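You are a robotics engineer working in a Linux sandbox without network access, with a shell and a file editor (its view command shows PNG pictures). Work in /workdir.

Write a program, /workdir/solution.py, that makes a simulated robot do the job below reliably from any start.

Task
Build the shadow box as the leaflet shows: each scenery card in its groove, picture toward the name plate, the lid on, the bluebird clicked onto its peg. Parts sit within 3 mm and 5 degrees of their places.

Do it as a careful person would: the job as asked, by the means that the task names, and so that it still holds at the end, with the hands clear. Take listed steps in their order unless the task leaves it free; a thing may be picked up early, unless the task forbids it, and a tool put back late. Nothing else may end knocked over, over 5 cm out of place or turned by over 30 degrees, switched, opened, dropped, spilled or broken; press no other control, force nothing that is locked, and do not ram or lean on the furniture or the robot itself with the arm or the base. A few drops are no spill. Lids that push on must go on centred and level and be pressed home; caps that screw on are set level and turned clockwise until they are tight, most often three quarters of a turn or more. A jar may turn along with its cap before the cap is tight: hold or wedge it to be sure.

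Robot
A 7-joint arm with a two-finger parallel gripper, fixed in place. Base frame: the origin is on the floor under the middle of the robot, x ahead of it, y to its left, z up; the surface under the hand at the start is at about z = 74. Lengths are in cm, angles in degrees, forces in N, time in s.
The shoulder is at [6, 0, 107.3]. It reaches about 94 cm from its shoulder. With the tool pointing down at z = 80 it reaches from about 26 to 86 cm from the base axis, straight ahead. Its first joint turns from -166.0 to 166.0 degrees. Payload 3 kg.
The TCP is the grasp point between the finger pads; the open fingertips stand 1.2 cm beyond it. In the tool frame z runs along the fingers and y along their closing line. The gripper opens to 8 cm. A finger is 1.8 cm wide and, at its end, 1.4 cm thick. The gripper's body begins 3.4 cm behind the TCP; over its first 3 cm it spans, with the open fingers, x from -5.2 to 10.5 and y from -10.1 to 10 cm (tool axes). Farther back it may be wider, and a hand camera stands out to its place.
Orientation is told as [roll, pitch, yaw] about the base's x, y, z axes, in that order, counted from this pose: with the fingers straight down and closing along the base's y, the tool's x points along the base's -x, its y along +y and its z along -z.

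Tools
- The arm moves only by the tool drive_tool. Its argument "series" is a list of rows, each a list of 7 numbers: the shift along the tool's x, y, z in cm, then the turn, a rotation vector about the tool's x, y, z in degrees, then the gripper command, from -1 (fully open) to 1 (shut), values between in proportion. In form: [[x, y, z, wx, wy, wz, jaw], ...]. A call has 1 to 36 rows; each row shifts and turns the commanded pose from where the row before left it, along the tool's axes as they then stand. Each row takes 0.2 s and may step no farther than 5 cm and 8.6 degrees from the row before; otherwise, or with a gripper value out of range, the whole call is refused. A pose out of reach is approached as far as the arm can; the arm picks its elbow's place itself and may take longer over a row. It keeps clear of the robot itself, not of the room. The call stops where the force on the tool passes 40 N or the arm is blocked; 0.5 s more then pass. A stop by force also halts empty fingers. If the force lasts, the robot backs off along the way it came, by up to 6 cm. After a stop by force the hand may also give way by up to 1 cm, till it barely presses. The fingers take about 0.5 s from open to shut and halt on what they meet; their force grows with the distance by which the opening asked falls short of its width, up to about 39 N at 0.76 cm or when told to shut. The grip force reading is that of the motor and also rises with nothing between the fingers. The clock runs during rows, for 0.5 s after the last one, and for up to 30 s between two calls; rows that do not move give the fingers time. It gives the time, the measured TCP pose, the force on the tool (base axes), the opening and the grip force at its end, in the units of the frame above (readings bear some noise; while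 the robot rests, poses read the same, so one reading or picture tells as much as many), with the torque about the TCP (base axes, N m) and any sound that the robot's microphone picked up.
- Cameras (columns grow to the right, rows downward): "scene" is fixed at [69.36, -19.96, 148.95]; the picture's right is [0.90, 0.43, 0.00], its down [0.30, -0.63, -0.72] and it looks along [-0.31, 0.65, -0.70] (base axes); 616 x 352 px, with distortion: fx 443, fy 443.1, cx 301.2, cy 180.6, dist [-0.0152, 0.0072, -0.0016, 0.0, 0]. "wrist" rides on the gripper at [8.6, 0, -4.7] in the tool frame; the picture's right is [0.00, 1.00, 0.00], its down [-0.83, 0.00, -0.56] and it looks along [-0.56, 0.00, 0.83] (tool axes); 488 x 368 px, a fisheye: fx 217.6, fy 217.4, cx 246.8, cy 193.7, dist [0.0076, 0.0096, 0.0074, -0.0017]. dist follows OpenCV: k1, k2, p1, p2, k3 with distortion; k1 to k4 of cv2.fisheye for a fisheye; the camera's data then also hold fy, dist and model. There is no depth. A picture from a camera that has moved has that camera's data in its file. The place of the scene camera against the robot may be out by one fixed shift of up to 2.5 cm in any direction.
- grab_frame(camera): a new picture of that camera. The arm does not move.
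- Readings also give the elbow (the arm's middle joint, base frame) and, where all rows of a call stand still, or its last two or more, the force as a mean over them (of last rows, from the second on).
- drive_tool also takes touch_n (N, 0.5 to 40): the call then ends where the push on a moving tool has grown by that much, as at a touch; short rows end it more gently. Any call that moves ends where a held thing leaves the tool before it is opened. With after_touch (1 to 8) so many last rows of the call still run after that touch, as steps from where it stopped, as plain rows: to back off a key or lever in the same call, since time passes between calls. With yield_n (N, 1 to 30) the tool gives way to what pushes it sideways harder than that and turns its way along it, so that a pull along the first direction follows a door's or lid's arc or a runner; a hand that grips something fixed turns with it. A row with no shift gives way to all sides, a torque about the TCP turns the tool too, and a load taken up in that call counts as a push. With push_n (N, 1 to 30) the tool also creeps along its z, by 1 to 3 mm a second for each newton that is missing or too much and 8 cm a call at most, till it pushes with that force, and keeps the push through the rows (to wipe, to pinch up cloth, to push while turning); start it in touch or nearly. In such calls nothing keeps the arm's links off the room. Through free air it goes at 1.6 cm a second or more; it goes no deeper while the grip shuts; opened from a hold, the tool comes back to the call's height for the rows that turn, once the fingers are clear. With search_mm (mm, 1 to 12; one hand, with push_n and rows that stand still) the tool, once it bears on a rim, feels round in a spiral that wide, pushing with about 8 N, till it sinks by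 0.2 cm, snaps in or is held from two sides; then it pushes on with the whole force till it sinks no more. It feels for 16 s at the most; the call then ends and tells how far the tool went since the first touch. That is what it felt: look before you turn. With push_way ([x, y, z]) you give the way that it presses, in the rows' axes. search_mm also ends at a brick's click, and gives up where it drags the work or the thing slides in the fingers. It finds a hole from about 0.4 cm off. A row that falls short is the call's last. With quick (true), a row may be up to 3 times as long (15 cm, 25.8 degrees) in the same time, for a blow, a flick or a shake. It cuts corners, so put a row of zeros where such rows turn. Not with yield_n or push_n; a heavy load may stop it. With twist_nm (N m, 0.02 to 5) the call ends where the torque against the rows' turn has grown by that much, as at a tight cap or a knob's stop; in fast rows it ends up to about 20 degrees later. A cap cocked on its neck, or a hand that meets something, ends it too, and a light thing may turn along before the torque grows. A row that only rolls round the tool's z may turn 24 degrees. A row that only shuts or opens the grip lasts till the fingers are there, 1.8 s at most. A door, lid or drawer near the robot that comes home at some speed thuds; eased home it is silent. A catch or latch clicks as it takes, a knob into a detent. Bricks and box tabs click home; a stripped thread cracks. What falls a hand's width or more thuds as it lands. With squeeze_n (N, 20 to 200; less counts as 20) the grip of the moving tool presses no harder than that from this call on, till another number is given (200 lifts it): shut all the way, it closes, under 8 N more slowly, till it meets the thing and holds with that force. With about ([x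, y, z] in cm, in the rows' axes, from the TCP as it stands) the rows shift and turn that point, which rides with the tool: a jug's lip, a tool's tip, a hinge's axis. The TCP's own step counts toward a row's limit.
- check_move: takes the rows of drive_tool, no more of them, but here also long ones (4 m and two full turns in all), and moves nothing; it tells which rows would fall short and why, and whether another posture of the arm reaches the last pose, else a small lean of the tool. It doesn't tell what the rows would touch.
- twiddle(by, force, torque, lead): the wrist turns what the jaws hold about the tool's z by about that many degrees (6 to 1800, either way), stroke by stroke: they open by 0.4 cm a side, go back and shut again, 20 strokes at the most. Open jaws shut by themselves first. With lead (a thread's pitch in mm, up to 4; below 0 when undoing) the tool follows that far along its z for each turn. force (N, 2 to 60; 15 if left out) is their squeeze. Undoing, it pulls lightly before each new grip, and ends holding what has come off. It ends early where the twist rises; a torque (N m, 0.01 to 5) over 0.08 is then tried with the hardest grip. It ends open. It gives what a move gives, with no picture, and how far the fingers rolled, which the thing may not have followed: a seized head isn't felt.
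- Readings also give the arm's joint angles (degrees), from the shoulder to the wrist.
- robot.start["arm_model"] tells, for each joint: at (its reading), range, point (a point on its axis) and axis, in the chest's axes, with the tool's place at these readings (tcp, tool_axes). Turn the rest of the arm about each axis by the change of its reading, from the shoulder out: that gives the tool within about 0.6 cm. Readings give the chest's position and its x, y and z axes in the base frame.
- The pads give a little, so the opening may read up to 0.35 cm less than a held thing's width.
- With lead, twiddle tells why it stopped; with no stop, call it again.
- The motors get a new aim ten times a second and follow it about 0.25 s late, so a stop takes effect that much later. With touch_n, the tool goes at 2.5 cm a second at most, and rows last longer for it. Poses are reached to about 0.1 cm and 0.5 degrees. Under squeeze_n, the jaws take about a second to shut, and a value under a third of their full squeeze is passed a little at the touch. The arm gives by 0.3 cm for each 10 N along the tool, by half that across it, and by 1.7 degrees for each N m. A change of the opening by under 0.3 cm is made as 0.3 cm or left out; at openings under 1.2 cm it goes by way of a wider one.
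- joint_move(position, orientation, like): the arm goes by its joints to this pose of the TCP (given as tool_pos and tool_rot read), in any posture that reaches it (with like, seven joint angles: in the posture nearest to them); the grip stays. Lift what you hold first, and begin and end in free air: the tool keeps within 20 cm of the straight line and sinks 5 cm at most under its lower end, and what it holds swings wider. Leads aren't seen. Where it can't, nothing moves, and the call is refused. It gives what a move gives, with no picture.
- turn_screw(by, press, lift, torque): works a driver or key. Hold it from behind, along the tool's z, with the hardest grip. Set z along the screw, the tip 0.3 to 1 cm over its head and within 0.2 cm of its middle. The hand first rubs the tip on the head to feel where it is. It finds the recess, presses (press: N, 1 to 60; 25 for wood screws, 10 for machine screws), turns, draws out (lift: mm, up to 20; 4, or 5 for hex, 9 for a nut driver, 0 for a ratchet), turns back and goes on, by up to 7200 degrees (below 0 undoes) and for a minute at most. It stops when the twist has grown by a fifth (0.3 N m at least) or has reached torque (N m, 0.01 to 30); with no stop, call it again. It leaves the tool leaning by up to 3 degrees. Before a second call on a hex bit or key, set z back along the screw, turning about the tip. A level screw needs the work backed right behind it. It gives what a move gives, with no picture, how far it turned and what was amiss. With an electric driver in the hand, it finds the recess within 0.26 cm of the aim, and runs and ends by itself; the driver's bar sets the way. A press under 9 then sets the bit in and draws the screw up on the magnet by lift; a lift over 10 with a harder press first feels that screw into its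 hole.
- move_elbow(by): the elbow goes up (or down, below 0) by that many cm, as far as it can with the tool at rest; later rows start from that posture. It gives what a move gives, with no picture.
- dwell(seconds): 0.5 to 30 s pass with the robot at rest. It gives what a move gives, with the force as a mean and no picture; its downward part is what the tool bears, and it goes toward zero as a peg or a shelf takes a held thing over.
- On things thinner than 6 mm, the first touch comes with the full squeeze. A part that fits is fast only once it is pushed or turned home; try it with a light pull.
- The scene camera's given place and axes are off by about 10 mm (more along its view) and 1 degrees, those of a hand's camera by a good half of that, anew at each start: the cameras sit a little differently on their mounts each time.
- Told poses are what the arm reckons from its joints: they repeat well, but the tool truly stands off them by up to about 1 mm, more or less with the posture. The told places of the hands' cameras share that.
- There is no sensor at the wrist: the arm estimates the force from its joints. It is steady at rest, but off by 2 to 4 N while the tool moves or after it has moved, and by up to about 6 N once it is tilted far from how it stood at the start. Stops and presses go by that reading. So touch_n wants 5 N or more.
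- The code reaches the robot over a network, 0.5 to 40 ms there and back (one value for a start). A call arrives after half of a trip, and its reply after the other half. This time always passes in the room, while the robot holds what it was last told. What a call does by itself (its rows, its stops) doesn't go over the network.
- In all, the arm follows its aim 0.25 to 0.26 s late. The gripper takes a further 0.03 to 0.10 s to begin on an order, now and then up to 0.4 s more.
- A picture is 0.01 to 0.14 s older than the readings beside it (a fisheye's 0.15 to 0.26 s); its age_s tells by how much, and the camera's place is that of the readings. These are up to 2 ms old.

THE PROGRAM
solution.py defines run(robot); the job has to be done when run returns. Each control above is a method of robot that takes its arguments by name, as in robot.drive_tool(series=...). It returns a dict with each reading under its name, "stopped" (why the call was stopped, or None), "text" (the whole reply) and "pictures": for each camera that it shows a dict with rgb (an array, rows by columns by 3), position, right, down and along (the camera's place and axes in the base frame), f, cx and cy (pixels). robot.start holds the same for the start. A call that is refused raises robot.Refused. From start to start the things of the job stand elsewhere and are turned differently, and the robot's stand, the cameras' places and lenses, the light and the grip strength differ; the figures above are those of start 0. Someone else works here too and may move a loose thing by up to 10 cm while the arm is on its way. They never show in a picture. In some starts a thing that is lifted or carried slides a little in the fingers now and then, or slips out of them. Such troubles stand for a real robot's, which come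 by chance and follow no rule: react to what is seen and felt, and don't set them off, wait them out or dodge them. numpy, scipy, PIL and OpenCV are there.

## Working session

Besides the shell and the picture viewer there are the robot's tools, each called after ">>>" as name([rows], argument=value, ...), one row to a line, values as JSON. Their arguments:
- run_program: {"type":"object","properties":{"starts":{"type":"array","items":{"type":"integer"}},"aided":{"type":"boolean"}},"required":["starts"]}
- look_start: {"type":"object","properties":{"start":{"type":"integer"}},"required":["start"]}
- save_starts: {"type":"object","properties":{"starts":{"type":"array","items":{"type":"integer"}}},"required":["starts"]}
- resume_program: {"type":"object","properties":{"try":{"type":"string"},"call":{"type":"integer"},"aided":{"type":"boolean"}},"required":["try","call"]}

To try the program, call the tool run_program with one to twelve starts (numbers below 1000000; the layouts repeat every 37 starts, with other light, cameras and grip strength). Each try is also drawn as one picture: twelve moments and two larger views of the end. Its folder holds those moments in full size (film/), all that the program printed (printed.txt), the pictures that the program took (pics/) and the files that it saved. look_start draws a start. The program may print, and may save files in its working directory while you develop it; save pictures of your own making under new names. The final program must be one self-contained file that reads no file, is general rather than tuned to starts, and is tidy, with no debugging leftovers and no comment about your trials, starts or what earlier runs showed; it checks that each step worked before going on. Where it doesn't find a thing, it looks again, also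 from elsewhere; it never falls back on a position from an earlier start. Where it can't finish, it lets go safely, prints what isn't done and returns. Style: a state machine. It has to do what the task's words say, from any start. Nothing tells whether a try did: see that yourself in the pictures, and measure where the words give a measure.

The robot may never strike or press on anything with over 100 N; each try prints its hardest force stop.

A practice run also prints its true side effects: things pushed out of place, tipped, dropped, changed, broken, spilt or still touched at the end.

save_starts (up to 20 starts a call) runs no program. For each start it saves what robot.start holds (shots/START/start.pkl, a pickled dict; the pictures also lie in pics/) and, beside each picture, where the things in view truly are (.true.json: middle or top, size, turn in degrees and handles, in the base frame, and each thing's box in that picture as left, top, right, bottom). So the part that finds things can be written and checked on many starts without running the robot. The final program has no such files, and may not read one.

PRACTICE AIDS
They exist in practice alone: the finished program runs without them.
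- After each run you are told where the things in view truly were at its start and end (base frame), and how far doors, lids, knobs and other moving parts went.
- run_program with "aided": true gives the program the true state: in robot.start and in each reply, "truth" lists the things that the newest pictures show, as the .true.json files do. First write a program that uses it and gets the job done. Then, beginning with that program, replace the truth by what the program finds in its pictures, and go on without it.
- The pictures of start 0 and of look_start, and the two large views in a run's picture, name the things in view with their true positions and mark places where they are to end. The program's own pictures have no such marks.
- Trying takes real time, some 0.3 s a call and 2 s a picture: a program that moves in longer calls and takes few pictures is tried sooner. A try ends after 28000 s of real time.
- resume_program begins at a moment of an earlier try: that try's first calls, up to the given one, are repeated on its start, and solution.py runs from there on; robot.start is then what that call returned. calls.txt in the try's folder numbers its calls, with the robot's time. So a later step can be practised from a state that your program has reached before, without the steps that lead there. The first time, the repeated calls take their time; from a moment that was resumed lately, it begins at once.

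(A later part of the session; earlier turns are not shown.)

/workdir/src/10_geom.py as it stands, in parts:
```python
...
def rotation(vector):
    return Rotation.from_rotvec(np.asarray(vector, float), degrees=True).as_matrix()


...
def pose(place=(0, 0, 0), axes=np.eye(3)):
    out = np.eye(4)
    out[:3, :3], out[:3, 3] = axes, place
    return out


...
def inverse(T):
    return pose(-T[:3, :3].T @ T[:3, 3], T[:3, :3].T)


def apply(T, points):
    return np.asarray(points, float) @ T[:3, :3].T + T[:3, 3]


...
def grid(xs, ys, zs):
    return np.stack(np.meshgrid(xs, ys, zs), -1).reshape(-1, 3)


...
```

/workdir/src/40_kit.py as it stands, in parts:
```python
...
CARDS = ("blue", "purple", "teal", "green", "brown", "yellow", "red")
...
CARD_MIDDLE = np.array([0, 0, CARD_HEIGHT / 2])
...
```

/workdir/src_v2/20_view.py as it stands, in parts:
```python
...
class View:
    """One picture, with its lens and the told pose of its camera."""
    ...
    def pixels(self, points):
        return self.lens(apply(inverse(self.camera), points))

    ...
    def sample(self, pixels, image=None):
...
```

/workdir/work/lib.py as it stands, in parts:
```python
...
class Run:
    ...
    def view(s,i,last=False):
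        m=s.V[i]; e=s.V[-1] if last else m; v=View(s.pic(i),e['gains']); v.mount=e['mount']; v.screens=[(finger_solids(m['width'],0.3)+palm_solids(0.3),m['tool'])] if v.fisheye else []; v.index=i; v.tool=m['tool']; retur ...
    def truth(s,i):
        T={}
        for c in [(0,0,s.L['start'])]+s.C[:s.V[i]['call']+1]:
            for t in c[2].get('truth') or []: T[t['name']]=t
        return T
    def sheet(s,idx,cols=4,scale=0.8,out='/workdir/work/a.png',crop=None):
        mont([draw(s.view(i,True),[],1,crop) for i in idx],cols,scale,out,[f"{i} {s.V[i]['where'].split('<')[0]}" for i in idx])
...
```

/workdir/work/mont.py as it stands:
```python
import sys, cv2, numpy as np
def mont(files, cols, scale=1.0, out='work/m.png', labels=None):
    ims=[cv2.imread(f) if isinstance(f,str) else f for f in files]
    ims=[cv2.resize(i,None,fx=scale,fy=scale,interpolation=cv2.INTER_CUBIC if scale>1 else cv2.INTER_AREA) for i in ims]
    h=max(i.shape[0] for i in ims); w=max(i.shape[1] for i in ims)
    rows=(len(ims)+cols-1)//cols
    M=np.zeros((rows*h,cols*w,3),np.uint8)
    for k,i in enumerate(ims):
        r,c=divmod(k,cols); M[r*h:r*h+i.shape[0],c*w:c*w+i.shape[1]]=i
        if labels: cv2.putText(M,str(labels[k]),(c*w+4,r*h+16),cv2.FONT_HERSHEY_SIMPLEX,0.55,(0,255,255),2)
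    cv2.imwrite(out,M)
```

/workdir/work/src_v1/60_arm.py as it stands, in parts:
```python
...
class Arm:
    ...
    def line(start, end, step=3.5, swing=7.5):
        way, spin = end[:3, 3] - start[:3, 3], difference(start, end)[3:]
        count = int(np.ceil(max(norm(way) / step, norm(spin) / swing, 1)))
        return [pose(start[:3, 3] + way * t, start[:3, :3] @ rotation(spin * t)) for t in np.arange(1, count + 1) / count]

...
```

```bash
cd /workdir; cat work/lib.py; cat work/dev_tail.py; cat work/tr.sh; cat work/t35.py; cat work/ed.py; ls runs | tail -30
```

```text
import sys,pickle,json,glob,time
sys.path.insert(0,'/workdir/work')
for _f in sorted(glob.glob('/workdir/src/*.py')): exec(compile(open(_f).read(),_f,'exec'))
from mont import mont
np.set_printoptions(suppress=True,linewidth=200,precision=2)
def draw(v,items,scale=2,crop=None,gamma=0.75):
    im=(255*np.clip(v.rgb[:,:,::-1]/255,0,1)**gamma).astype(np.uint8); im=cv2.resize(im,None,fx=scale,fy=scale,interpolation=cv2.INTER_CUBIC)
    for sh,T in items:
        P=apply(T,sh.spots[sh.visible(apply(inverse(T),v.eye))]); P=P[v.shows(P)]
        for u in v.pixels(P): cv2.circle(im,tuple(np.round(((u+0.5)*scale-0.5)*8).astype(int)),6,(0,0,255),-1,cv2.LINE_AA,3)
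    if crop: im=im[crop[1]*scale:crop[3]*scale,crop[0]*scale:crop[2]*scale]
    return im
def start_truth(i):
    T={}
    for c in ('scene','wrist'):
        for t in json.load(open(f'/workdir/shots/{i%37}/pics/000_{c}.true.json'))['things']: T[t['name']]=t
    bl=T['blue scenery card']; T['B']=flat(*bl['centre'][:2],74.9,bl['yaw'])@shift(34.5,-10.5)
    return T
class Run:
    def __init__(s,name):
        d=sorted(glob.glob(f'/workdir/runs/{name}')+glob.glob(f'/workdir/runs/{name}_*'))[0]; s.dir=d; s.L=pickle.load(open(d+'/log.pkl','rb')); s.V=s.L['views']; s.F=s.L['fits']; s.C=s.L['calls']
    def pic(s,i):
        p=dict(list(s.C[s.V[i]['call']][2]['pictures'].values())[0]); p['rgb']=cv2.imdecode(p['rgb'],1); return p
    def view(s,i,last=False):
        m=s.V[i]; e=s.V[-1] if last else m; v=View(s.pic(i),e['gains']); v.mount=e['mount']; v.screens=[(finger_solids(m['width'],0.3)+palm_solids(0.3),m['tool'])] if v.fisheye else []; v.index=i; v.tool=m['tool']; return v
    def truth(s,i):
        T={}
        for c in [(0,0,s.L['start'])]+s.C[:s.V[i]['call']+1]:
            for t in c[2].get('truth') or []: T[t['name']]=t
        return T
    def sheet(s,idx,cols=4,scale=0.8,out='/workdir/work/a.png',crop=None):
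        mont([draw(s.view(i,True),[],1,crop) for i in idx],cols,scale,out,[f"{i} {s.V[i]['where'].split('<')[0]}" for i in idx])
def tool_of(r): return pose(r['tool_pos'],Rotation.from_euler('xyz',r['tool_rot'],degrees=True).as_matrix()@DOWN)
def cmd_errors(r,first=0,last=999):
    aim=tool_of(r.L['start'])
    for n,(name,k,out,w) in enumerate(r.C):
        if name!='drive_tool': continue
        a0=aim
        for row in k['series']: aim=aim@nudge(np.array(row[:6]))
        T=tool_of(out)
        if out['stopped']: aim=T
        if first<=n<=last: print(n+1,w[:22].ljust(22),'move',difference(a0,aim).round(2),'err',difference(aim,T).round(2),np.array(out['joint angles']))


# ======================= development only
import pickle, sys, time, traceback, base64
np.set_printoptions(suppress=True, linewidth=200, precision=2)
LOG = dict(calls=[], views=[], fits=[], states=[])
VERBOSE = 2
RESUME = None
def _where(depth=2):
    f = sys._getframe(depth); out = []
    while f and len(out) < 3:
        n = f.f_code.co_name
        if n not in ('drive', 'follow', '<genexpr>', '<listcomp>', 'call', 'best_of', 'look', 'look_from', 'run', 'go', 'move') and not n.startswith('_'): out.append(n)
        if n == 'run': break
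        f = f.f_back
    return '<'.join(out)
class Rec:
    def __init__(s, r):
        s._r = r; s.start = r.start; s.Refused = r.Refused; s.n = 0
    def __getattr__(s, name):
        fn = getattr(s._r, name)
        def call(**k):
            out = fn(**k); s.n += 1
            LOG['calls'].append((name, k, dict(out), _where()))
            if name == 'grab_frame': pass
            elif name == 'check_move':
                print(f'#{s.n} check_move', _where(), out['text'][:200])
            else:
                o = {a: b for a, b in k.items() if a != 'series'}
                print(f"#{s.n} {out['time_s']:.0f}s {_where()} {len(k.get('series', []))}r {o or ''} p{out['tool_pos']} r{out['tool_rot']} F{out['contact_force']} w{out['width']} q7 {out['joint angles'][6]}", (out['stopped'] or '')[:90], 'HEARD ' + str(out['heard']) if 'heard' in out else '')
            return out
        return call
_look0 = Bench.look
def _look(self, *a, **k):
    v = _look0(self, *a, **k); v.index = len(LOG['views'])
    LOG['views'].append(dict(call=len(LOG['calls']) - 1, where=_where(), mount=v.mount, gains=self.gains, tool=self.arm.tool, width=self.arm.width, board=self.board, frame=self.frame, lid=self.lid, bird=self.bird, waiting=dict(self.waiting), placed=list(self.placed), held=self.held if self.load else None))
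    return v
Bench.look = _look
_fit0 = fit
def fit(shape, start, views, *a, **k):
    s = _fit0(shape, start, views, *a, **k)
    name = next((n for n, v in globals().items() if v is shape), None) or next((c for c, v in CARD_SHAPES.items() if v is shape), None) or next(('whole ' + c for c, v in WHOLE_CARD_SHAPES.items() if v is shape), None) or 'held'
    idx = [getattr(v, 'index', -1) for v in views]
    if not name.startswith('ROUGH'):
        LOG['fits'].append(dict(name=name, start=start, pose=s.pose, score=s.score, count=s.count, views=idx, mount=views[0].mount, where=_where()))
        print(f'  fit {name} v{idx} {_where()} at {s.pose[:3, 3]} yaw {yaw_of(s.pose):.2f} lean {lean_of(s.pose):.2f} moved {difference(start, s.pose)} score {s.score:.2f} n {s.count}')
    return s
_fhc0 = fit_held_card
def fit_held_card(view, card, colour):
    s = _fhc0(view, card, colour); print('   HELD', difference(card, s.pose), round(s.score, 2)); return s
def _wrap(name):
    f = getattr(Job, name)
    def _state(self):
        b = self.bench
        snap = dict(job={k: v for k, v in vars(self).items() if k not in ('robot', 'arm', 'bench', 'survey')}, arm={k: v for k, v in vars(self.arm).items() if k not in ('robot', 'reading')},
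                    bench={k: v for k, v in vars(b).items() if k not in ('robot', 'arm', 'load')}, load=None if not b.load else self.part)
        LOG['states'].append((name, self.robot.n, pickle.dumps(snap)))
        print(f"== [{len(LOG['states']) - 1}] {name} {self.part} @{self.robot.n}")
        try: return f(self)
        except (Setback, ValueError, self.robot.Refused) as e:
            if not isinstance(e, Setback): traceback.print_exc(file=sys.stdout); e = 'EXC ' + repr(e)
            print('!! SETBACK', name, self.part, e); LOG.setdefault('setbacks', []).append((name, self.part, str(e)[:70])); raise
    setattr(Job, name, _state)
for _n in [n for n in vars(Job) if n.split('_')[-1] in ('card', 'lid', 'bird') and not n.startswith('choose') or n in ('survey', 'recover', 'give_up', 'put_down')]: _wrap(_n)
DROPS = {}
_follow0 = Arm.follow
def _follow(self, poses):
    job = LOG.get('job'); f = sys._getframe(1); names = []
    while f: names.append(f.f_code.co_name); f = f.f_back
    if job and job.bench.load and 'go' in names and len(poses) > 4 and DROPS.get(job.part) and names[names.index('go') + 1:][:2] != ['give_up']:
        share = DROPS[job.part].pop(0); k = max(1, int(len(poses) * share))
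        print('DROP', job.part, share); self.drive(self.rows_through(poses[:k]) + [[0.] * 6 + [0.2 if job.part in CARDS else -1.]] * 4 + self.still(6)); raise Setback('dropped on purpose')
    return _follow0(self, poses)
Arm.follow = _follow
def run(robot):
    import io
    rec = Rec(robot); t0 = time.process_time(); real = sys.stdout; sys.stdout = buf = io.StringIO()
    try:
        if RESUME:
            name, n, blob = RESUME; snap = pickle.loads(base64.b64decode(blob)); rec.n = n
            job = Job.__new__(Job); arm = Arm.__new__(Arm); bench = Bench.__new__(Bench)
            vars(job).update(snap['job'], robot=rec, arm=arm, bench=bench); vars(arm).update(snap['arm'], robot=rec, reading=robot.start); vars(bench).update(snap['bench'], robot=rec, arm=arm)
            L = snap['load']; bench.load = [] if not L else [card_solid(L)] if L in CARDS else LID.solids if L == 'lid' else BIRD.solids
            first = [getattr(job, name)]; survey = job.survey
            job.survey = lambda: first.pop()() if first else survey()
        else:
            job = Job(rec)
        LOG['job'] = job; job.run()
    except Exception:
        traceback.print_exc(file=sys.stdout)
    LOG.pop('job', None); sys.stdout = real; open('trace.txt', 'w').write(buf.getvalue()); print(buf.getvalue().strip().split('\n')[-1][:300])
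    print('SETBACKS', LOG.get('setbacks', []), 'heard', [(c[3], c[2]['heard']) for c in LOG['calls'] if 'heard' in c[2]])
    print('cpu %.0f s, calls %d, views %d' % (time.process_time() - t0, rec.n, len(LOG['views'])))
    LOG['start'] = {k: v for k, v in robot.start.items()}
    for c in LOG['calls']:
        for p in (c[2].get('pictures') or {}).values(): p['rgb'] = cv2.imencode('.png', np.asarray(p['rgb']))[1]
    pickle.dump(LOG, open('log.pkl', 'wb'))
#!/bin/bash
# tr.sh RUN FROM_PATTERN LINES : condensed trace
awk -v p="$2" '$0 ~ p {f=1} f' /workdir/runs/$1/trace.txt | grep -v "check_move\|overview<\|views_of<\|s recover \|rise<recover" | awk '/fit whole/{ if ($(NF-2)>best) {best=$(NF-2); line=$0}; next} /fit (FRAME|LID|BOARD)/ && !/track_/ {next} {if (line!="") print line; line=""; best=0; print}' | sed -e 's/fit_loose_card<sight_card<//' -e "s/stopped in row \([0-9]*\): the force on the tool changed.*/TOUCH@\1/" -e "s/'touch_n'/t/" -e "s/'squeeze_n'/sq/" | cut -c1-200 | head -${3:-60}
from t34 import *
def job_at(r,k):
    name,n,blob=r.L['states'][k]; snap=pickle.loads(blob)
    job=Job.__new__(Job); arm=Arm.__new__(Arm); bench=Bench.__new__(Bench)
    vars(job).update(snap['job'],arm=arm,bench=bench); vars(arm).update(snap['arm'],reading=[c[2] for c in r.C[:n] if 'joint angles' in c[2]][-1]); vars(bench).update(snap['bench'],arm=arm)
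    L=snap['load']; bench.load=[] if not L else [card_solid(L)] if L in CARDS else LID.solids if L=='lid' else BIRD.solids
    arm.manages=lambda poses: True
    return job
if __name__=='__main__':
    for name in ('024_start6','024_start12','024_start13','024_start0'):
        r=Run(name); a=[]
        for n,k,out,w in r.C:
            if n=='drive_tool':
                J,A=joints(r,out['joint angles']); T=tool_of(out); x,y,_=apply(inverse(T),J[0]+20*UP); c=apply(inverse(T),J[5]+4*A[5]); a.append(wrap(np.degrees(np.arctan2(c[1],c[0])-np.arctan2(y,x))))
        print(name,np.percentile(a,[0,5,50,95,100]))
        k=[s[0] for s in r.L['states']].index('pinch_bird'); job=job_at(r,k); arm,bench=job.arm,job.bench
        print(' bird',apply(inverse(bench.board),bench.bird[:3,3]),yaw_of(bench.bird),lean_of(bench.bird))
        for g in bird_pinches(bench.bird,bench.board):
            if standing(g.held) is not None:
                print('  ',round(g.cost,1),round(lean_of(g.tool@FLIP)),'room',np.round([bench.room(whole_hand(g.opening),shift(z=z)@g.tool,'bird') for z in (0,5,10)],1),'roll',round(arm.roll(g.tool)),'stretch',round(arm.stretch(g.tool)))
        n=r.L['states'][k][1]
        for c in r.C[n:n+4]:
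            if c[0]=='check_move': print('  ',c[2]['text'][:250])
def edit(path, pairs):
    s=open('/workdir/src/'+path).read()
    for a,b in pairs:
        assert s.count(a)==1, (path, a, s.count(a))
        s=s.replace(a,b)
    open('/workdir/src/'+path,'w').write(s)
020_start9
021_start9
022_start9
023_start2
023_start3
023_start7
024_start0
024_start1
024_start12
024_start13
024_start4
024_start6
025_start1
026_start1
027_start1
028_start0
029_start0
030_start0
031_start0
031_start1
031_start10
031_start11
031_start16
031_start17
031_start23
031_start29
031_start30
031_start5
031_start6
031_start9
```

```bash
cd /workdir; for s in 5 9 10; do echo "== $s"; cat runs/031_start$s/printed.txt | head -30; done
```

```text
== 5
Not done: blue, red, lid, bird
SETBACKS [('regrip_card', 'blue', 'stopped in row 11: the held thing left the tool; the commanded pose is'), ('find_card', 'blue', 'the card is not in sight'), ('slot_card', 'brown', 'the card does not go in'), ('pick_card', 'red', 'the fingers did not get hold'), ('pick_card', 'red', 'the card is not in its stand'), ('find_card', 'red', 'the card is not in sight'), ('pick_card', 'red', 'the card is not in its stand'), ('find_card', 'red', 'the card is not in sight'), ('pick_card', 'red', 'the card is not in its stand'), ('find_card', 'red', 'the card is not in sight'), ('pinch_card', 'red', 'there is no way to take the card')] heard [('regrip_card', 'thud')]
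cpu 142 s, calls 405, views 131
== 9
Not done: purple, lid, bird
SETBACKS [('slot_card', 'purple', 'the card does not go in'), ('regrip_card', 'purple', 'the card does not stand on the mat'), ('regrip_card', 'purple', 'stopped in row 12: the force on the tool passed its limit at 40 N (the'), ('regrip_card', 'purple', 'the card does not stand on the mat'), ('regrip_card', 'purple', 'the card does not stand on the mat'), ('regrip_card', 'purple', 'stopped in row 13: the force on the tool passed its limit at 46 N (the'), ('check_card', 'purple', 'the card is not in its groove'), ('pinch_card', 'purple', 'there is no way to take the card')] heard []
cpu 56 s, calls 347, views 89
== 10
Not done: blue, lid, bird
SETBACKS [('regrip_card', 'blue', 'stopped in row 4: the held thing left the tool; the commanded pose is '), ('pinch_card', 'blue', 'there is no way to take the card'), ('pinch_card', 'blue', 'there is no way to take the card'), ('pinch_card', 'blue', 'there is no way to take the card'), ('pinch_card', 'blue', 'there is no way to take the card'), ('pinch_card', 'blue', 'there is no way to take the card'), ('pinch_card', 'blue', 'there is no way to take the card'), ('pinch_card', 'blue', 'there is no way to take the card')] heard []
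cpu 116 s, calls 373, views 113
```

```bash
cd /workdir; work/tr.sh 031_start9 "pick_card purple" 75
```

```text
== [6] pick_card purple @48
#50 92s pick_card 10r  p[7.46, 58.33, 92.07] r[0.0, 0.4, 134.7] F[0.8, -1.3, 0.6] w8.0 q7 -38.4  
#52 94s pick_card 4r  p[10.35, 61.19, 91.17] r[0.3, -0.2, 134.7] F[0.1, -1.1, -0.2] w8.0 q7 -40.8  
  fit purple v[15, 16] pick_card at [12.09 62.98 74.88] yaw -45.31 lean 0.11 moved [-0.02  0.01  0.07 -0.11 -0.01 -0.05] score 0.86 n 429
#54 96s take<pick_card 6r  p[12.08, 63.03, 87.1] r[-0.2, -0.1, 134.7] F[-0.5, -1.3, -0.2] w2.4 q7 -40.3  
#55 98s feel<take<pick_card 6r {t: 8.0} p[12.09, 62.96, 84.2] r[-0.2, -0.1, 134.7] F[0.3, -0.7, 1.8] w2.4 q7 -39.4  
#56 100s grip<shut_on<take 7r {sq: 20} p[12.09, 62.97, 84.21] r[-0.2, -0.1, 134.7] F[0.5, -0.9, 2.9] w0.19 q7 -39.4  
#57 101s grip<shut_on<take 5r {sq: 200} p[12.09, 62.97, 84.21] r[-0.2, -0.1, 134.7] F[0.4, -0.6, 1.7] w0.19 q7 -39.4  
#58 103s pick_card 7r  p[12.11, 62.96, 86.39] r[-0.2, -0.1, 134.7] F[1.0, -1.9, -1.5] w0.1 q7 -40.0  
== [7] slot_card purple @58
#59 106s slot_card 13r  p[29.22, 59.58, 98.99] r[-0.2, -0.1, 134.7] F[-0.2, 0.4, -1.1] w0.1 q7 -61.0  
  fit FRAME v[17] fit_frame<track_frame<slot_card at [28.64 53.36 74.91] yaw -45.21 lean 0.01 moved [ 0.    0.   -0.01 -0.01 -0.   -0.  ] score 0.74 n 1478
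  fit held v[17] fit_held_card<fit_held_card<slot_card at [29.2  59.62 89.67] yaw -45.39 lean 0.19 moved [-0.   -0.   -0.    0.05  0.   -0.11] score 0.71 n 191
   HELD [ 0.2  -0.   -0.    0.05  0.   -0.11] 0.71
#61 108s slot_card 5r  p[31.96, 56.97, 97.71] r[0.3, -0.2, 135.3] F[-1.4, -0.9, -0.9] w0.1 q7 -65.3  
  fit FRAME v[18] fit_frame<track_frame<slot_card at [28.65 53.37 74.93] yaw -45.23 lean 0.01 moved [-0.   -0.   -0.   -0.01 -0.   -0.  ] score 0.84 n 1172
#63 110s feel<slot_card 13r {t: 10} p[32.17, 56.82, 97.25] r[0.0, 0.0, 135.1] F[2.6, -2.9, 1.1] w0.1 q7 -65.0 TOUCH@7
#64 112s feel<slot_card 10r {t: 10} p[32.1, 56.85, 96.54] r[0.4, 0.3, 135.1] F[2.2, -3.5, 1.9] w0.1 q7 -64.6 TOUCH@7
#65 113s feel<slot_card 8r {t: 10} p[32.13, 56.83, 96.5] r[0.1, 0.2, 135.2] F[3.1, -3.6, 2.6] w0.1 q7 -64.7 TOUCH@5
#66 130s seek<slot_card 10r {'push_n': 9, 'search_mm': 3, 'push_way': [-0.0034906514152237326, -0.0017453177327606355, 0.9999923845803573]} p[32.11, 56.95, 96.15] r[0.0, -0.4, 135.2] F[2.5, -4.9, 6.7]
#67 132s seek<slot_card 3r  p[32.1, 56.88, 96.2] r[0.4, -0.6, 135.9] F[2.3, -3.5, 3.6] w0.1 q7 -65.6  
!! SETBACK slot_card purple the card does not go in
purple: the card does not go in
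== [8] recover purple @67
  fit BOARD v[19, 20, 21] fitted<track_board<recover at [27.56 52.34 74.8 ] yaw -45.23 lean 0.08 moved [-0.06  0.   -0.02 -0.07  0.05  0.03] score 0.91 n 1243
== [9] slot_card purple @76
#77 150s slot_card 13r  p[28.41, 60.39, 99.05] r[0.1, -0.1, 136.4] F[-0.5, -1.1, -0.6] w0.1 q7 -61.9  
  fit FRAME v[22] fit_frame<track_frame<slot_card at [28.24 54.03 74.94] yaw -43.68 lean 0.01 moved [ 0.   -0.   -0.   -0.01 -0.   -0.  ] score 0.76 n 1486
  fit held v[22] fit_held_card<fit_held_card<slot_card at [28.53 60.28 89.71] yaw -43.59 lean 0.09 moved [-0.    0.02 -0.    0.18 -0.    0.07] score 0.42 n 191
   HELD [-0.86  0.02 -0.    0.18 -0.    0.07] 0.42
#79 152s slot_card 5r  p[31.52, 57.62, 97.77] r[0.1, -0.1, 136.4] F[-0.4, -1.6, -0.4] w0.1 q7 -65.7  
  fit FRAME v[23] fit_frame<track_frame<slot_card at [28.25 54.01 74.93] yaw -43.66 lean 0.01 moved [-0.    0.   -0.01 -0.01 -0.01  0.  ] score 0.84 n 1171
#81 155s feel<slot_card 13r {t: 10} p[31.7, 57.52, 95.5] r[-0.1, -0.2, 136.2] F[2.3, -4.3, 2.4] w0.1 q7 -65.2 TOUCH@13
#82 157s feel<slot_card 4r {t: 10} p[31.67, 57.59, 95.45] r[0.0, -0.4, 136.5] F[2.7, -3.3, 1.8] w0.1 q7 -65.5 TOUCH@4
#83 174s seek<slot_card 10r {'push_n': 9, 'search_mm': 3, 'push_way': [0.0069812602979615525, -4.336808689942018e-19, 0.999975630705395]} p[32.04, 57.25, 94.7] r[-0.1, -1.2, 137.8] F[4.1, -3.8, 8.0] w
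#84 175s seek<slot_card 3r  p[31.95, 57.33, 94.77] r[0.2, -1.4, 137.2] F[4.7, -4.7, 3.3] w0.1 q7 -67.1  
#85 176s feel<slot_card 18r {t: 10} p[32.11, 57.32, 94.63] r[-0.1, -1.6, 137.0] F[2.5, -2.9, 2.1] w0.11 q7 -67.1 TOUCH@3
#86 177s feel<slot_card 18r {t: 10} p[32.24, 57.28, 94.43] r[-0.3, -1.8, 136.9] F[2.7, -3.0, 1.8] w0.11 q7 -67.2 TOUCH@3
#87 179s rise<slot_card 6r  p[31.97, 57.34, 96.88] r[-0.1, -1.3, 136.9] F[0.4, -1.3, -1.8] w0.1 q7 -67.0  
== [10] regrip_card purple @87
#89 182s regrip_card 13r  p[19.31, 44.56, 87.71] r[-0.1, -0.6, 135.0] F[-0.6, 0.0, 14.7] w0.11 q7 -58.3  
#90 183s feel<regrip_card 15r {t: 8.0} p[19.33, 44.73, 87.68] r[-0.3, -0.7, 135.0] F[0.4, -2.2, 2.4] w0.11 q7 -58.2 TOUCH@3
#91 184s feel<regrip_card 15r {t: 8.0} p[19.35, 44.79, 87.67] r[-0.3, -0.7, 135.0] F[0.4, -0.8, 0.0] w0.1 q7 -58.0 TOUCH@3
!! SETBACK regrip_card purple the card does not stand on the mat
purple: the card does not stand on the mat
== [11] recover purple @91
  fit BOARD v[24, 25, 26] fitted<track_board<recover at [27.54 52.32 74.87] yaw -45.20 lean 0.03 moved [-0.01 -0.03  0.07 -0.   -0.03  0.04] score 0.94 n 1434
== [12] slot_card purple @100
#101 205s slot_card 13r  p[27.72, 61.39, 98.97] r[0.1, -0.4, 141.9] F[1.7, -1.5, 0.4] w0.1 q7 -63.7  
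  fit FRAME v[27] fit_frame<track_frame<slot_card at [28.06 55.04 74.92] yaw -38.27 lean 0.01 moved [-0.   -0.   -0.   -0.01  0.   -0.01] score 0.76 n 1486
  fit held v[27] fit_held_card<fit_held_card<slot_card at [27.81 61.29 89.64] yaw -38.34 lean 0.38 moved [-0.    0.03 -0.    0.24 -0.   -0.13] score 0.45 n 191
   HELD [-1.82  0.03 -0.    0.24 -0.   -0.13] 0.45
#103 207s slot_card 5r  p[30.88, 58.88, 97.76] r[-0.2, 0.2, 141.9] F[0.4, -0.7, -1.2] w0.1 q7 -66.8  
  fit FRAME v[28] fit_frame<track_frame<slot_card at [28.07 55.06 74.92] yaw -38.31 lean 0.01 moved [-0.   -0.   -0.01 -0.01  0.   -0.  ] score 0.85 n 1171
#105 210s feel<slot_card 13r {t: 10} p[31.02, 58.88, 94.9] r[-0.2, 0.1, 141.8] F[3.6, -1.9, 5.0] w0.1 q7 -66.0  
#106 212s feel<slot_card 19r {t: 10} p[31.18, 58.86, 94.4] r[-0.2, 0.3, 141.9] F[3.5, -3.0, 3.3] w0.1 q7 -65.9 TOUCH@4
#107 213s feel<slot_card 18r {t: 10} p[31.21, 58.91, 94.42] r[-0.2, 0.2, 141.9] F[3.4, -4.0, 3.8] w0.1 q7 -65.9 TOUCH@3
#108 214s rise<slot_card 6r  p[30.81, 58.92, 96.76] r[-0.1, 0.2, 141.9] F[-0.1, -1.8, -2.0] w0.1 q7 -66.3  
== [13] regrip_card purple @108
#110 217s regrip_card 12r  p[19.22, 44.43, 87.77] r[0.2, 0.0, 134.7] F[0.1, -0.8, -0.7] w0.11 q7 -56.2 stopped in row 12: the force on the tool passed its limit at 40 N (the readings are from a 
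!! SETBACK regrip_card purple stopped in row 12: the force on the tool passed its limit at 40 N (the readings are from after the stop); the commanded pose is now the measured one
purple: stopped in row 12: the force on the tool passed its limit at 40 N (the readings are from after the stop); the commanded pose is now the measured one
== [14] recover purple @110
  fit BOARD v[29, 30, 31] fitted<track_board<recover at [27.57 52.33 74.81] yaw -45.21 lean 0.14 moved [ 0.02  0.03 -0.06 -0.09  0.11 -0.01] score 0.98 n 1096
== [15] slot_card purple @119
#120 242s slot_card 31r  p[27.31, 61.98, 99.09] r[-0.1, -0.4, 145.0] F[-0.4, -1.5, 0.4] w0.1 q7 -65.0  
  fit FRAME v[32] fit_frame<track_frame<slot_card at [27.93 55.61 74.94] yaw -35.06 lean 0.01 moved [ 0.  0. -0. -0. -0. -0.] score 0.74 n 1492
  fit held v[32] fit_held_card<fit_held_card<slot_card at [27.45 62.   89.77] yaw -35.17 lean 0.83 moved [-0.    0.08 -0.    0.58 -0.   -0.09] score 0.50 n 285
   HELD [-1.84  0.09 -0.    0.58 -0.   -0.09] 0.5
#122 244s slot_card 5r  p[30.56, 59.59, 97.74] r[0.1, 0.0, 145.0] F[0.0, 0.6, 0.6] w0.1 q7 -68.3  
  fit FRAME v[33] fit_frame<track_frame<slot_card at [27.97 55.64 74.93] yaw -35.08 lean 0.01 moved [-0.    0.    0.   -0.01 -0.    0.  ] score 0.83 n 1165
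#124 248s feel<slot_card 13r {t: 10} p[30.69, 59.67, 94.99] r[-0.1, -0.2, 144.9] F[2.6, -2.1, 7.2] w0.11 q7 -68.3  
#125 249s feel<slot_card 19r {t: 10} p[30.84, 59.66, 94.14] r[-0.3, -0.3, 144.8] F[2.9, -3.3, 3.4] w0.11 q7 -68.0 TOUCH@5
#126 250s feel<slot_card 17r {t: 10} p[30.76, 59.69, 94.18] r[-0.1, 0.0, 145.2] F[3.4, -2.0, 3.9] w0.11 q7 -68.1 TOUCH@3
#127 252s rise<slot_card 6r  p[30.51, 59.74, 96.79] r[-0.1, 0.1, 145.3] F[-0.9, -1.5, -0.2] w0.1 q7 -68.6  
```

```bash
cd /workdir/work; cat > t40.py <<'E'
from lib import *
r=Run('031_start9')
r.sheet([17,18,22,23,27,32],3,1.2)
for i in (17,18,22,23,27,32):
    t=r.truth(i).get('purple scenery card'); print(i,t and {k:t[k] for k in t if k not in('box',)}, r.V[i]['tool'][:3,3])
E
python3 t40.py
```

```text
17 {'name': 'purple scenery card', 'centre': [29.3, 59.6, 93.1], 'size': [13.0, 0.2, 10.0], 'yaw': -45.0, 'tilt': 0, 'foot_top_z': [88.1, 98.1]} [29.19 59.6  99.  ]
18 {'name': 'purple scenery card', 'centre': [32.0, 56.9, 91.8], 'size': [13.0, 0.2, 10.0], 'yaw': -45.0, 'tilt': 0, 'foot_top_z': [86.8, 96.8]} [31.94 56.97 97.72]
22 {'name': 'purple scenery card', 'centre': [28.1, 60.7, 93.0], 'size': [13.0, 0.2, 10.0], 'yaw': -44.0, 'tilt': 7, 'foot_top_z': [87.2, 98.7]} [28.39 60.41 99.04]
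23 {'name': 'purple scenery card', 'centre': [31.2, 58.0, 91.7], 'size': [13.0, 0.2, 10.0], 'yaw': -44.0, 'tilt': 7, 'foot_top_z': [85.9, 97.4]} [31.51 57.63 97.78]
27 {'name': 'purple scenery card', 'centre': [26.5, 62.3, 93.0], 'size': [13.0, 0.2, 10.0], 'yaw': -38.0, 'tilt': 20, 'foot_top_z': [86.1, 99.9]} [27.7  61.37 98.97]
32 {'name': 'purple scenery card', 'centre': [25.7, 63.2, 93.5], 'size': [13.0, 0.2, 10.0], 'yaw': -35.0, 'tilt': 27, 'foot_top_z': [86.1, 100.9]} [27.28 62.   99.1 ]
```

View /workdir/work/a.png

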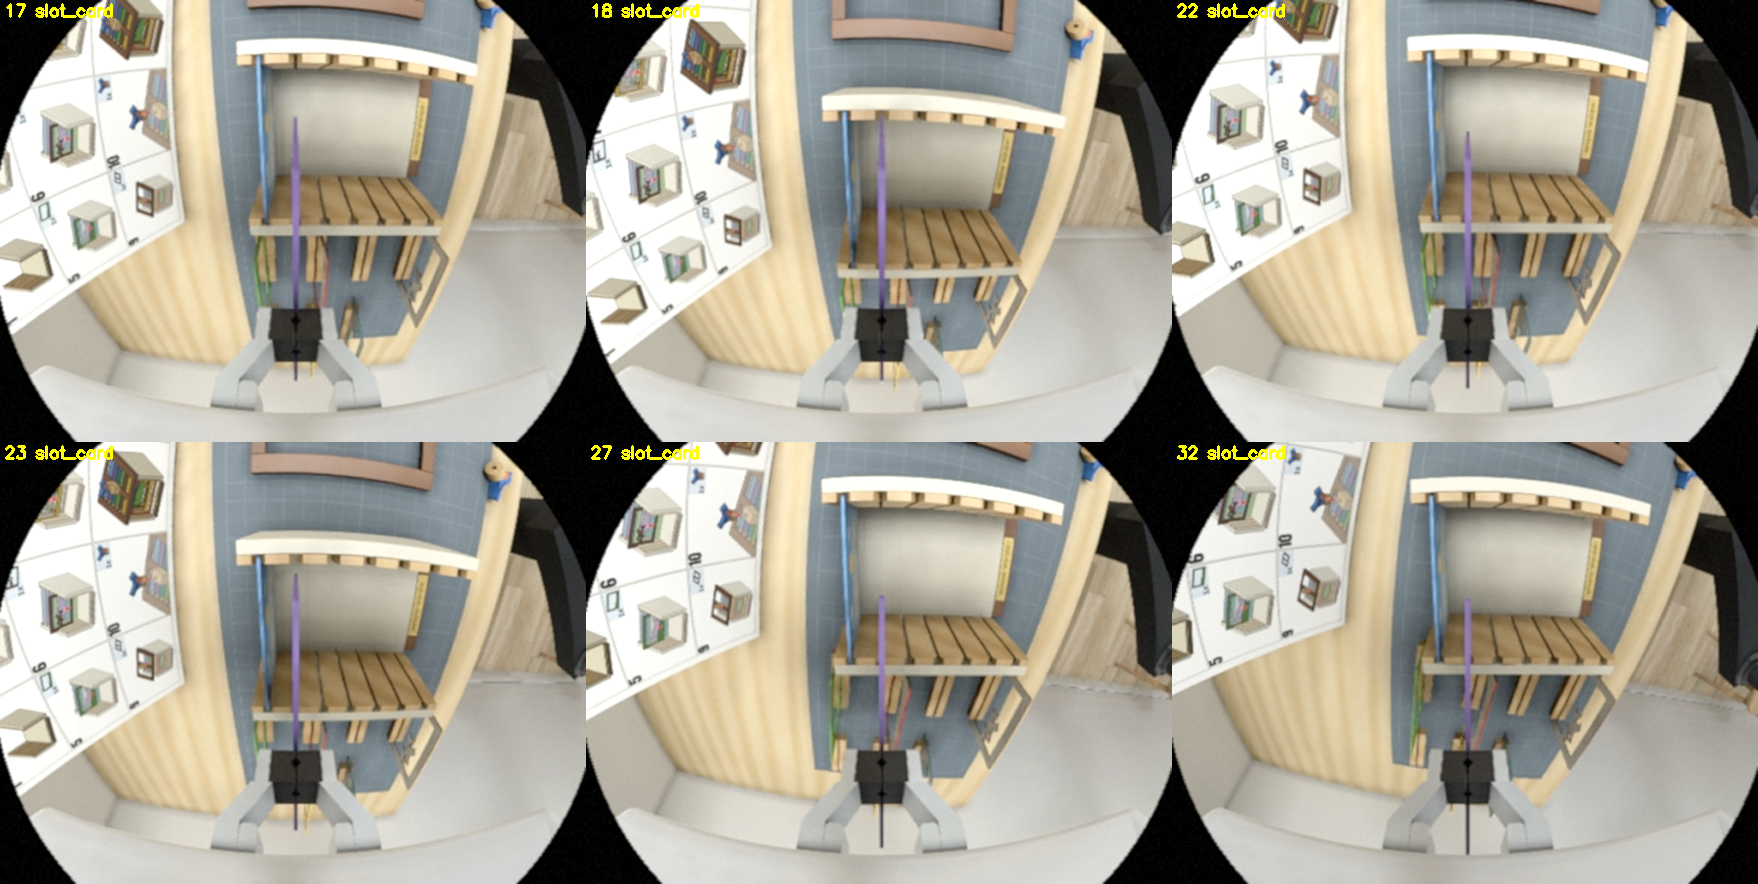

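```bash
cd /workdir/work; cat > t41.py <<'E'
from lib import *
import os
S=[]
for d in sorted(glob.glob('/workdir/runs/0[123][0-9]_start*')):
    name=os.path.basename(d)
    if name[:3] not in ('014','023','024','031'): continue
    try: r=Run(name)
    except Exception as e: print(name,e); continue
    for i,m in enumerate(r.V):
        if m['where'].startswith('slot_card') and m['held'] is not None:
            st=[s for s in r.L['states'] if s[1]<=m['call']][-1]
            snap=pickle.loads(st[2]); col=snap['load']
            if col not in CARDS: continue
            tr=[t for t in r.C[m['call']][2].get('truth') or [] if t['name']==col+' scenery card']
            if not tr: continue
            t=tr[0]; v=r.view(i); v.rgb=np.uint8(np.clip(v.rgb,0,255)); v.screens=[]
            S.append(dict(run=name,i=i,col=col,t=t,view={k:x for k,x in vars(v).items()},tool=m['tool'],held=m['held']))
print(len(S)); pickle.dump(S,open('held.pkl','wb'))
for s in S:
    c=apply(inverse(s['tool']),s['t']['centre']); s['c']=c
    if c[2]>4.6 or s['t']['tilt']>1: print(s['run'],s['i'],s['col'],c,s['t']['tilt'])
E
python3 t41.py
```

```text
407
014_start1 32 brown [ 0.1  -0.05  4.61] 0
014_start12 17 purple [-0.06 -0.07  5.05] 0
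014_start12 18 purple [-0.07 -0.05  4.99] 1
014_start12 27 green [0.2  0.   5.04] 0
014_start12 28 green [0.12 0.04 5.06] 0
014_start12 32 brown [-0.01  0.02  4.95] 1
014_start12 33 brown [0.02 0.01 4.89] 1
014_start12 37 yellow [-0.14 -0.03  5.15] 0
014_start12 38 yellow [-0.12 -0.06  5.11] 0
014_start5 27 green [0.05 0.08 5.8 ] 1
014_start5 28 green [0.05 0.03 5.86] 0
023_start7 39 purple [ 0.03 -0.07  5.28] 0
023_start7 40 purple [0.01 0.03 5.22] 1
023_start7 103 brown [-0.15  0.04  5.84] 3
023_start7 104 brown [-0.21 -0.    5.9 ] 3
024_start12 43 red [0.02 0.04 4.62] 0
031_start16 38 brown [25.79 -1.77 19.  ] 3
031_start16 39 brown [22.06 -1.66 17.87] 3
031_start17 22 teal [0.12 0.05 4.78] 1
031_start17 23 teal [ 0.13 -0.03  4.81] 1
031_start29 37 green [-0.02  0.    5.46] 1
031_start29 38 green [-0.01  0.1   5.47] 0
031_start30 37 yellow [ 0.16 -0.01  5.49] 0
031_start30 38 yellow [ 0.15 -0.01  5.48] 0
031_start30 42 yellow [-0.54  0.07  5.22] 9
031_start5 52 brown [0.15 0.05 4.07] 3
031_start5 53 brown [0.17 0.07 4.04] 3
031_start9 17 purple [ 0.08 -0.07  5.9 ] 0
031_start9 18 purple [ 0.12 -0.03  5.92] 0
031_start9 22 purple [-0.4  -0.02  6.04] 7
031_start9 23 purple [-0.47 -0.07  6.08] 7
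031_start9 27 purple [-1.47 -0.    5.98] 20
031_start9 28 purple [-1.45 -0.03  5.97] 19
031_start9 32 purple [-1.94 -0.07  5.61] 27
031_start9 33 purple [-1.97 -0.07  5.65] 26
031_start9 37 purple [-1.46 -0.05  5.95] 19
031_start9 38 purple [-1.5   0.02  5.88] 19
031_start9 42 purple [-1.8  -0.01  5.62] 23
031_start9 43 purple [-1.76 -0.01  5.62] 23
031_start9 47 purple [-2.5  -0.05  5.4 ] 30
031_start9 48 purple [-2.47 -0.05  5.4 ] 30
031_start9 83 red [-0.2  -0.    5.68] 0
031_start9 84 red [-0.2   0.02  5.74] 0
```

```bash
cd /workdir/work; cat > t42.py <<'E'
from lib import *
S=pickle.load(open('held.pkl','rb'))
def mk(s):
    v=View.__new__(View); vars(v).update(s['view']); v.rgb=np.float32(v.rgb); return v
def true_card(s):
    c=apply(inverse(s['tool']),s['t']['centre']); H=s['held'].copy()
    th=s['t']['tilt'] if s['t']['tilt']>2 else 0
    th=np.copysign(th,c[0])
    R=pose(axes=rotation((0,th,0))@H[:3,:3])
    return s['tool']@pose((c[0],0,c[2]))@R@pose(-CARD_MIDDLE)
ANG=np.arange(0,95,0.125)
def strip(s,v):
    tool=s['tool']; e=apply(inverse(tool),v.eye)
    a=np.radians(ANG); d=np.c_[-np.sin(a),0*a,np.cos(a)]
    P=e[None,None]*(1,1,1)+8*d[:,None]+(np.arange(-30,31)*0.02-e[1]*0.9)[None,:,None]*np.array([0,1,0])
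    return v.sample(v.pixels(apply(tool,P))),e
if __name__=='__main__':
    pick=[s for s in S if (s['run'],s['i']) in [('014_start12',18),('014_start12',38),('014_start5',28),('023_start7',104),('031_start17',23),('031_start29',38),('031_start30',38),('031_start30',42),('031_start9',17),('031_start9',18),('031_start9',23),('031_start9',28),('031_start9',84)]]+S[::31]
    ims=[]
    for s in pick:
        v=mk(s); im,e=strip(s,v); im=np.uint8(255*np.clip(im[:,:,::-1]/255,0,1)**0.75).copy()
        C=apply(inverse(s['tool'])@true_card(s),grid((-6.5,6.5),0,(0,10)))-e
        for c in C:
            k=int(round(np.degrees(np.arctan2(-c[0],c[2]))/0.125)); cv2.line(im,(0,k),(10,k),(0,0,255),1)
        ims.append(np.pad(im,((0,0),(0,4),(0,0))))
    cv2.imwrite('a.png',np.hstack(ims)); print(len(ims))
E
python3 t42.py
```

```text
27
```

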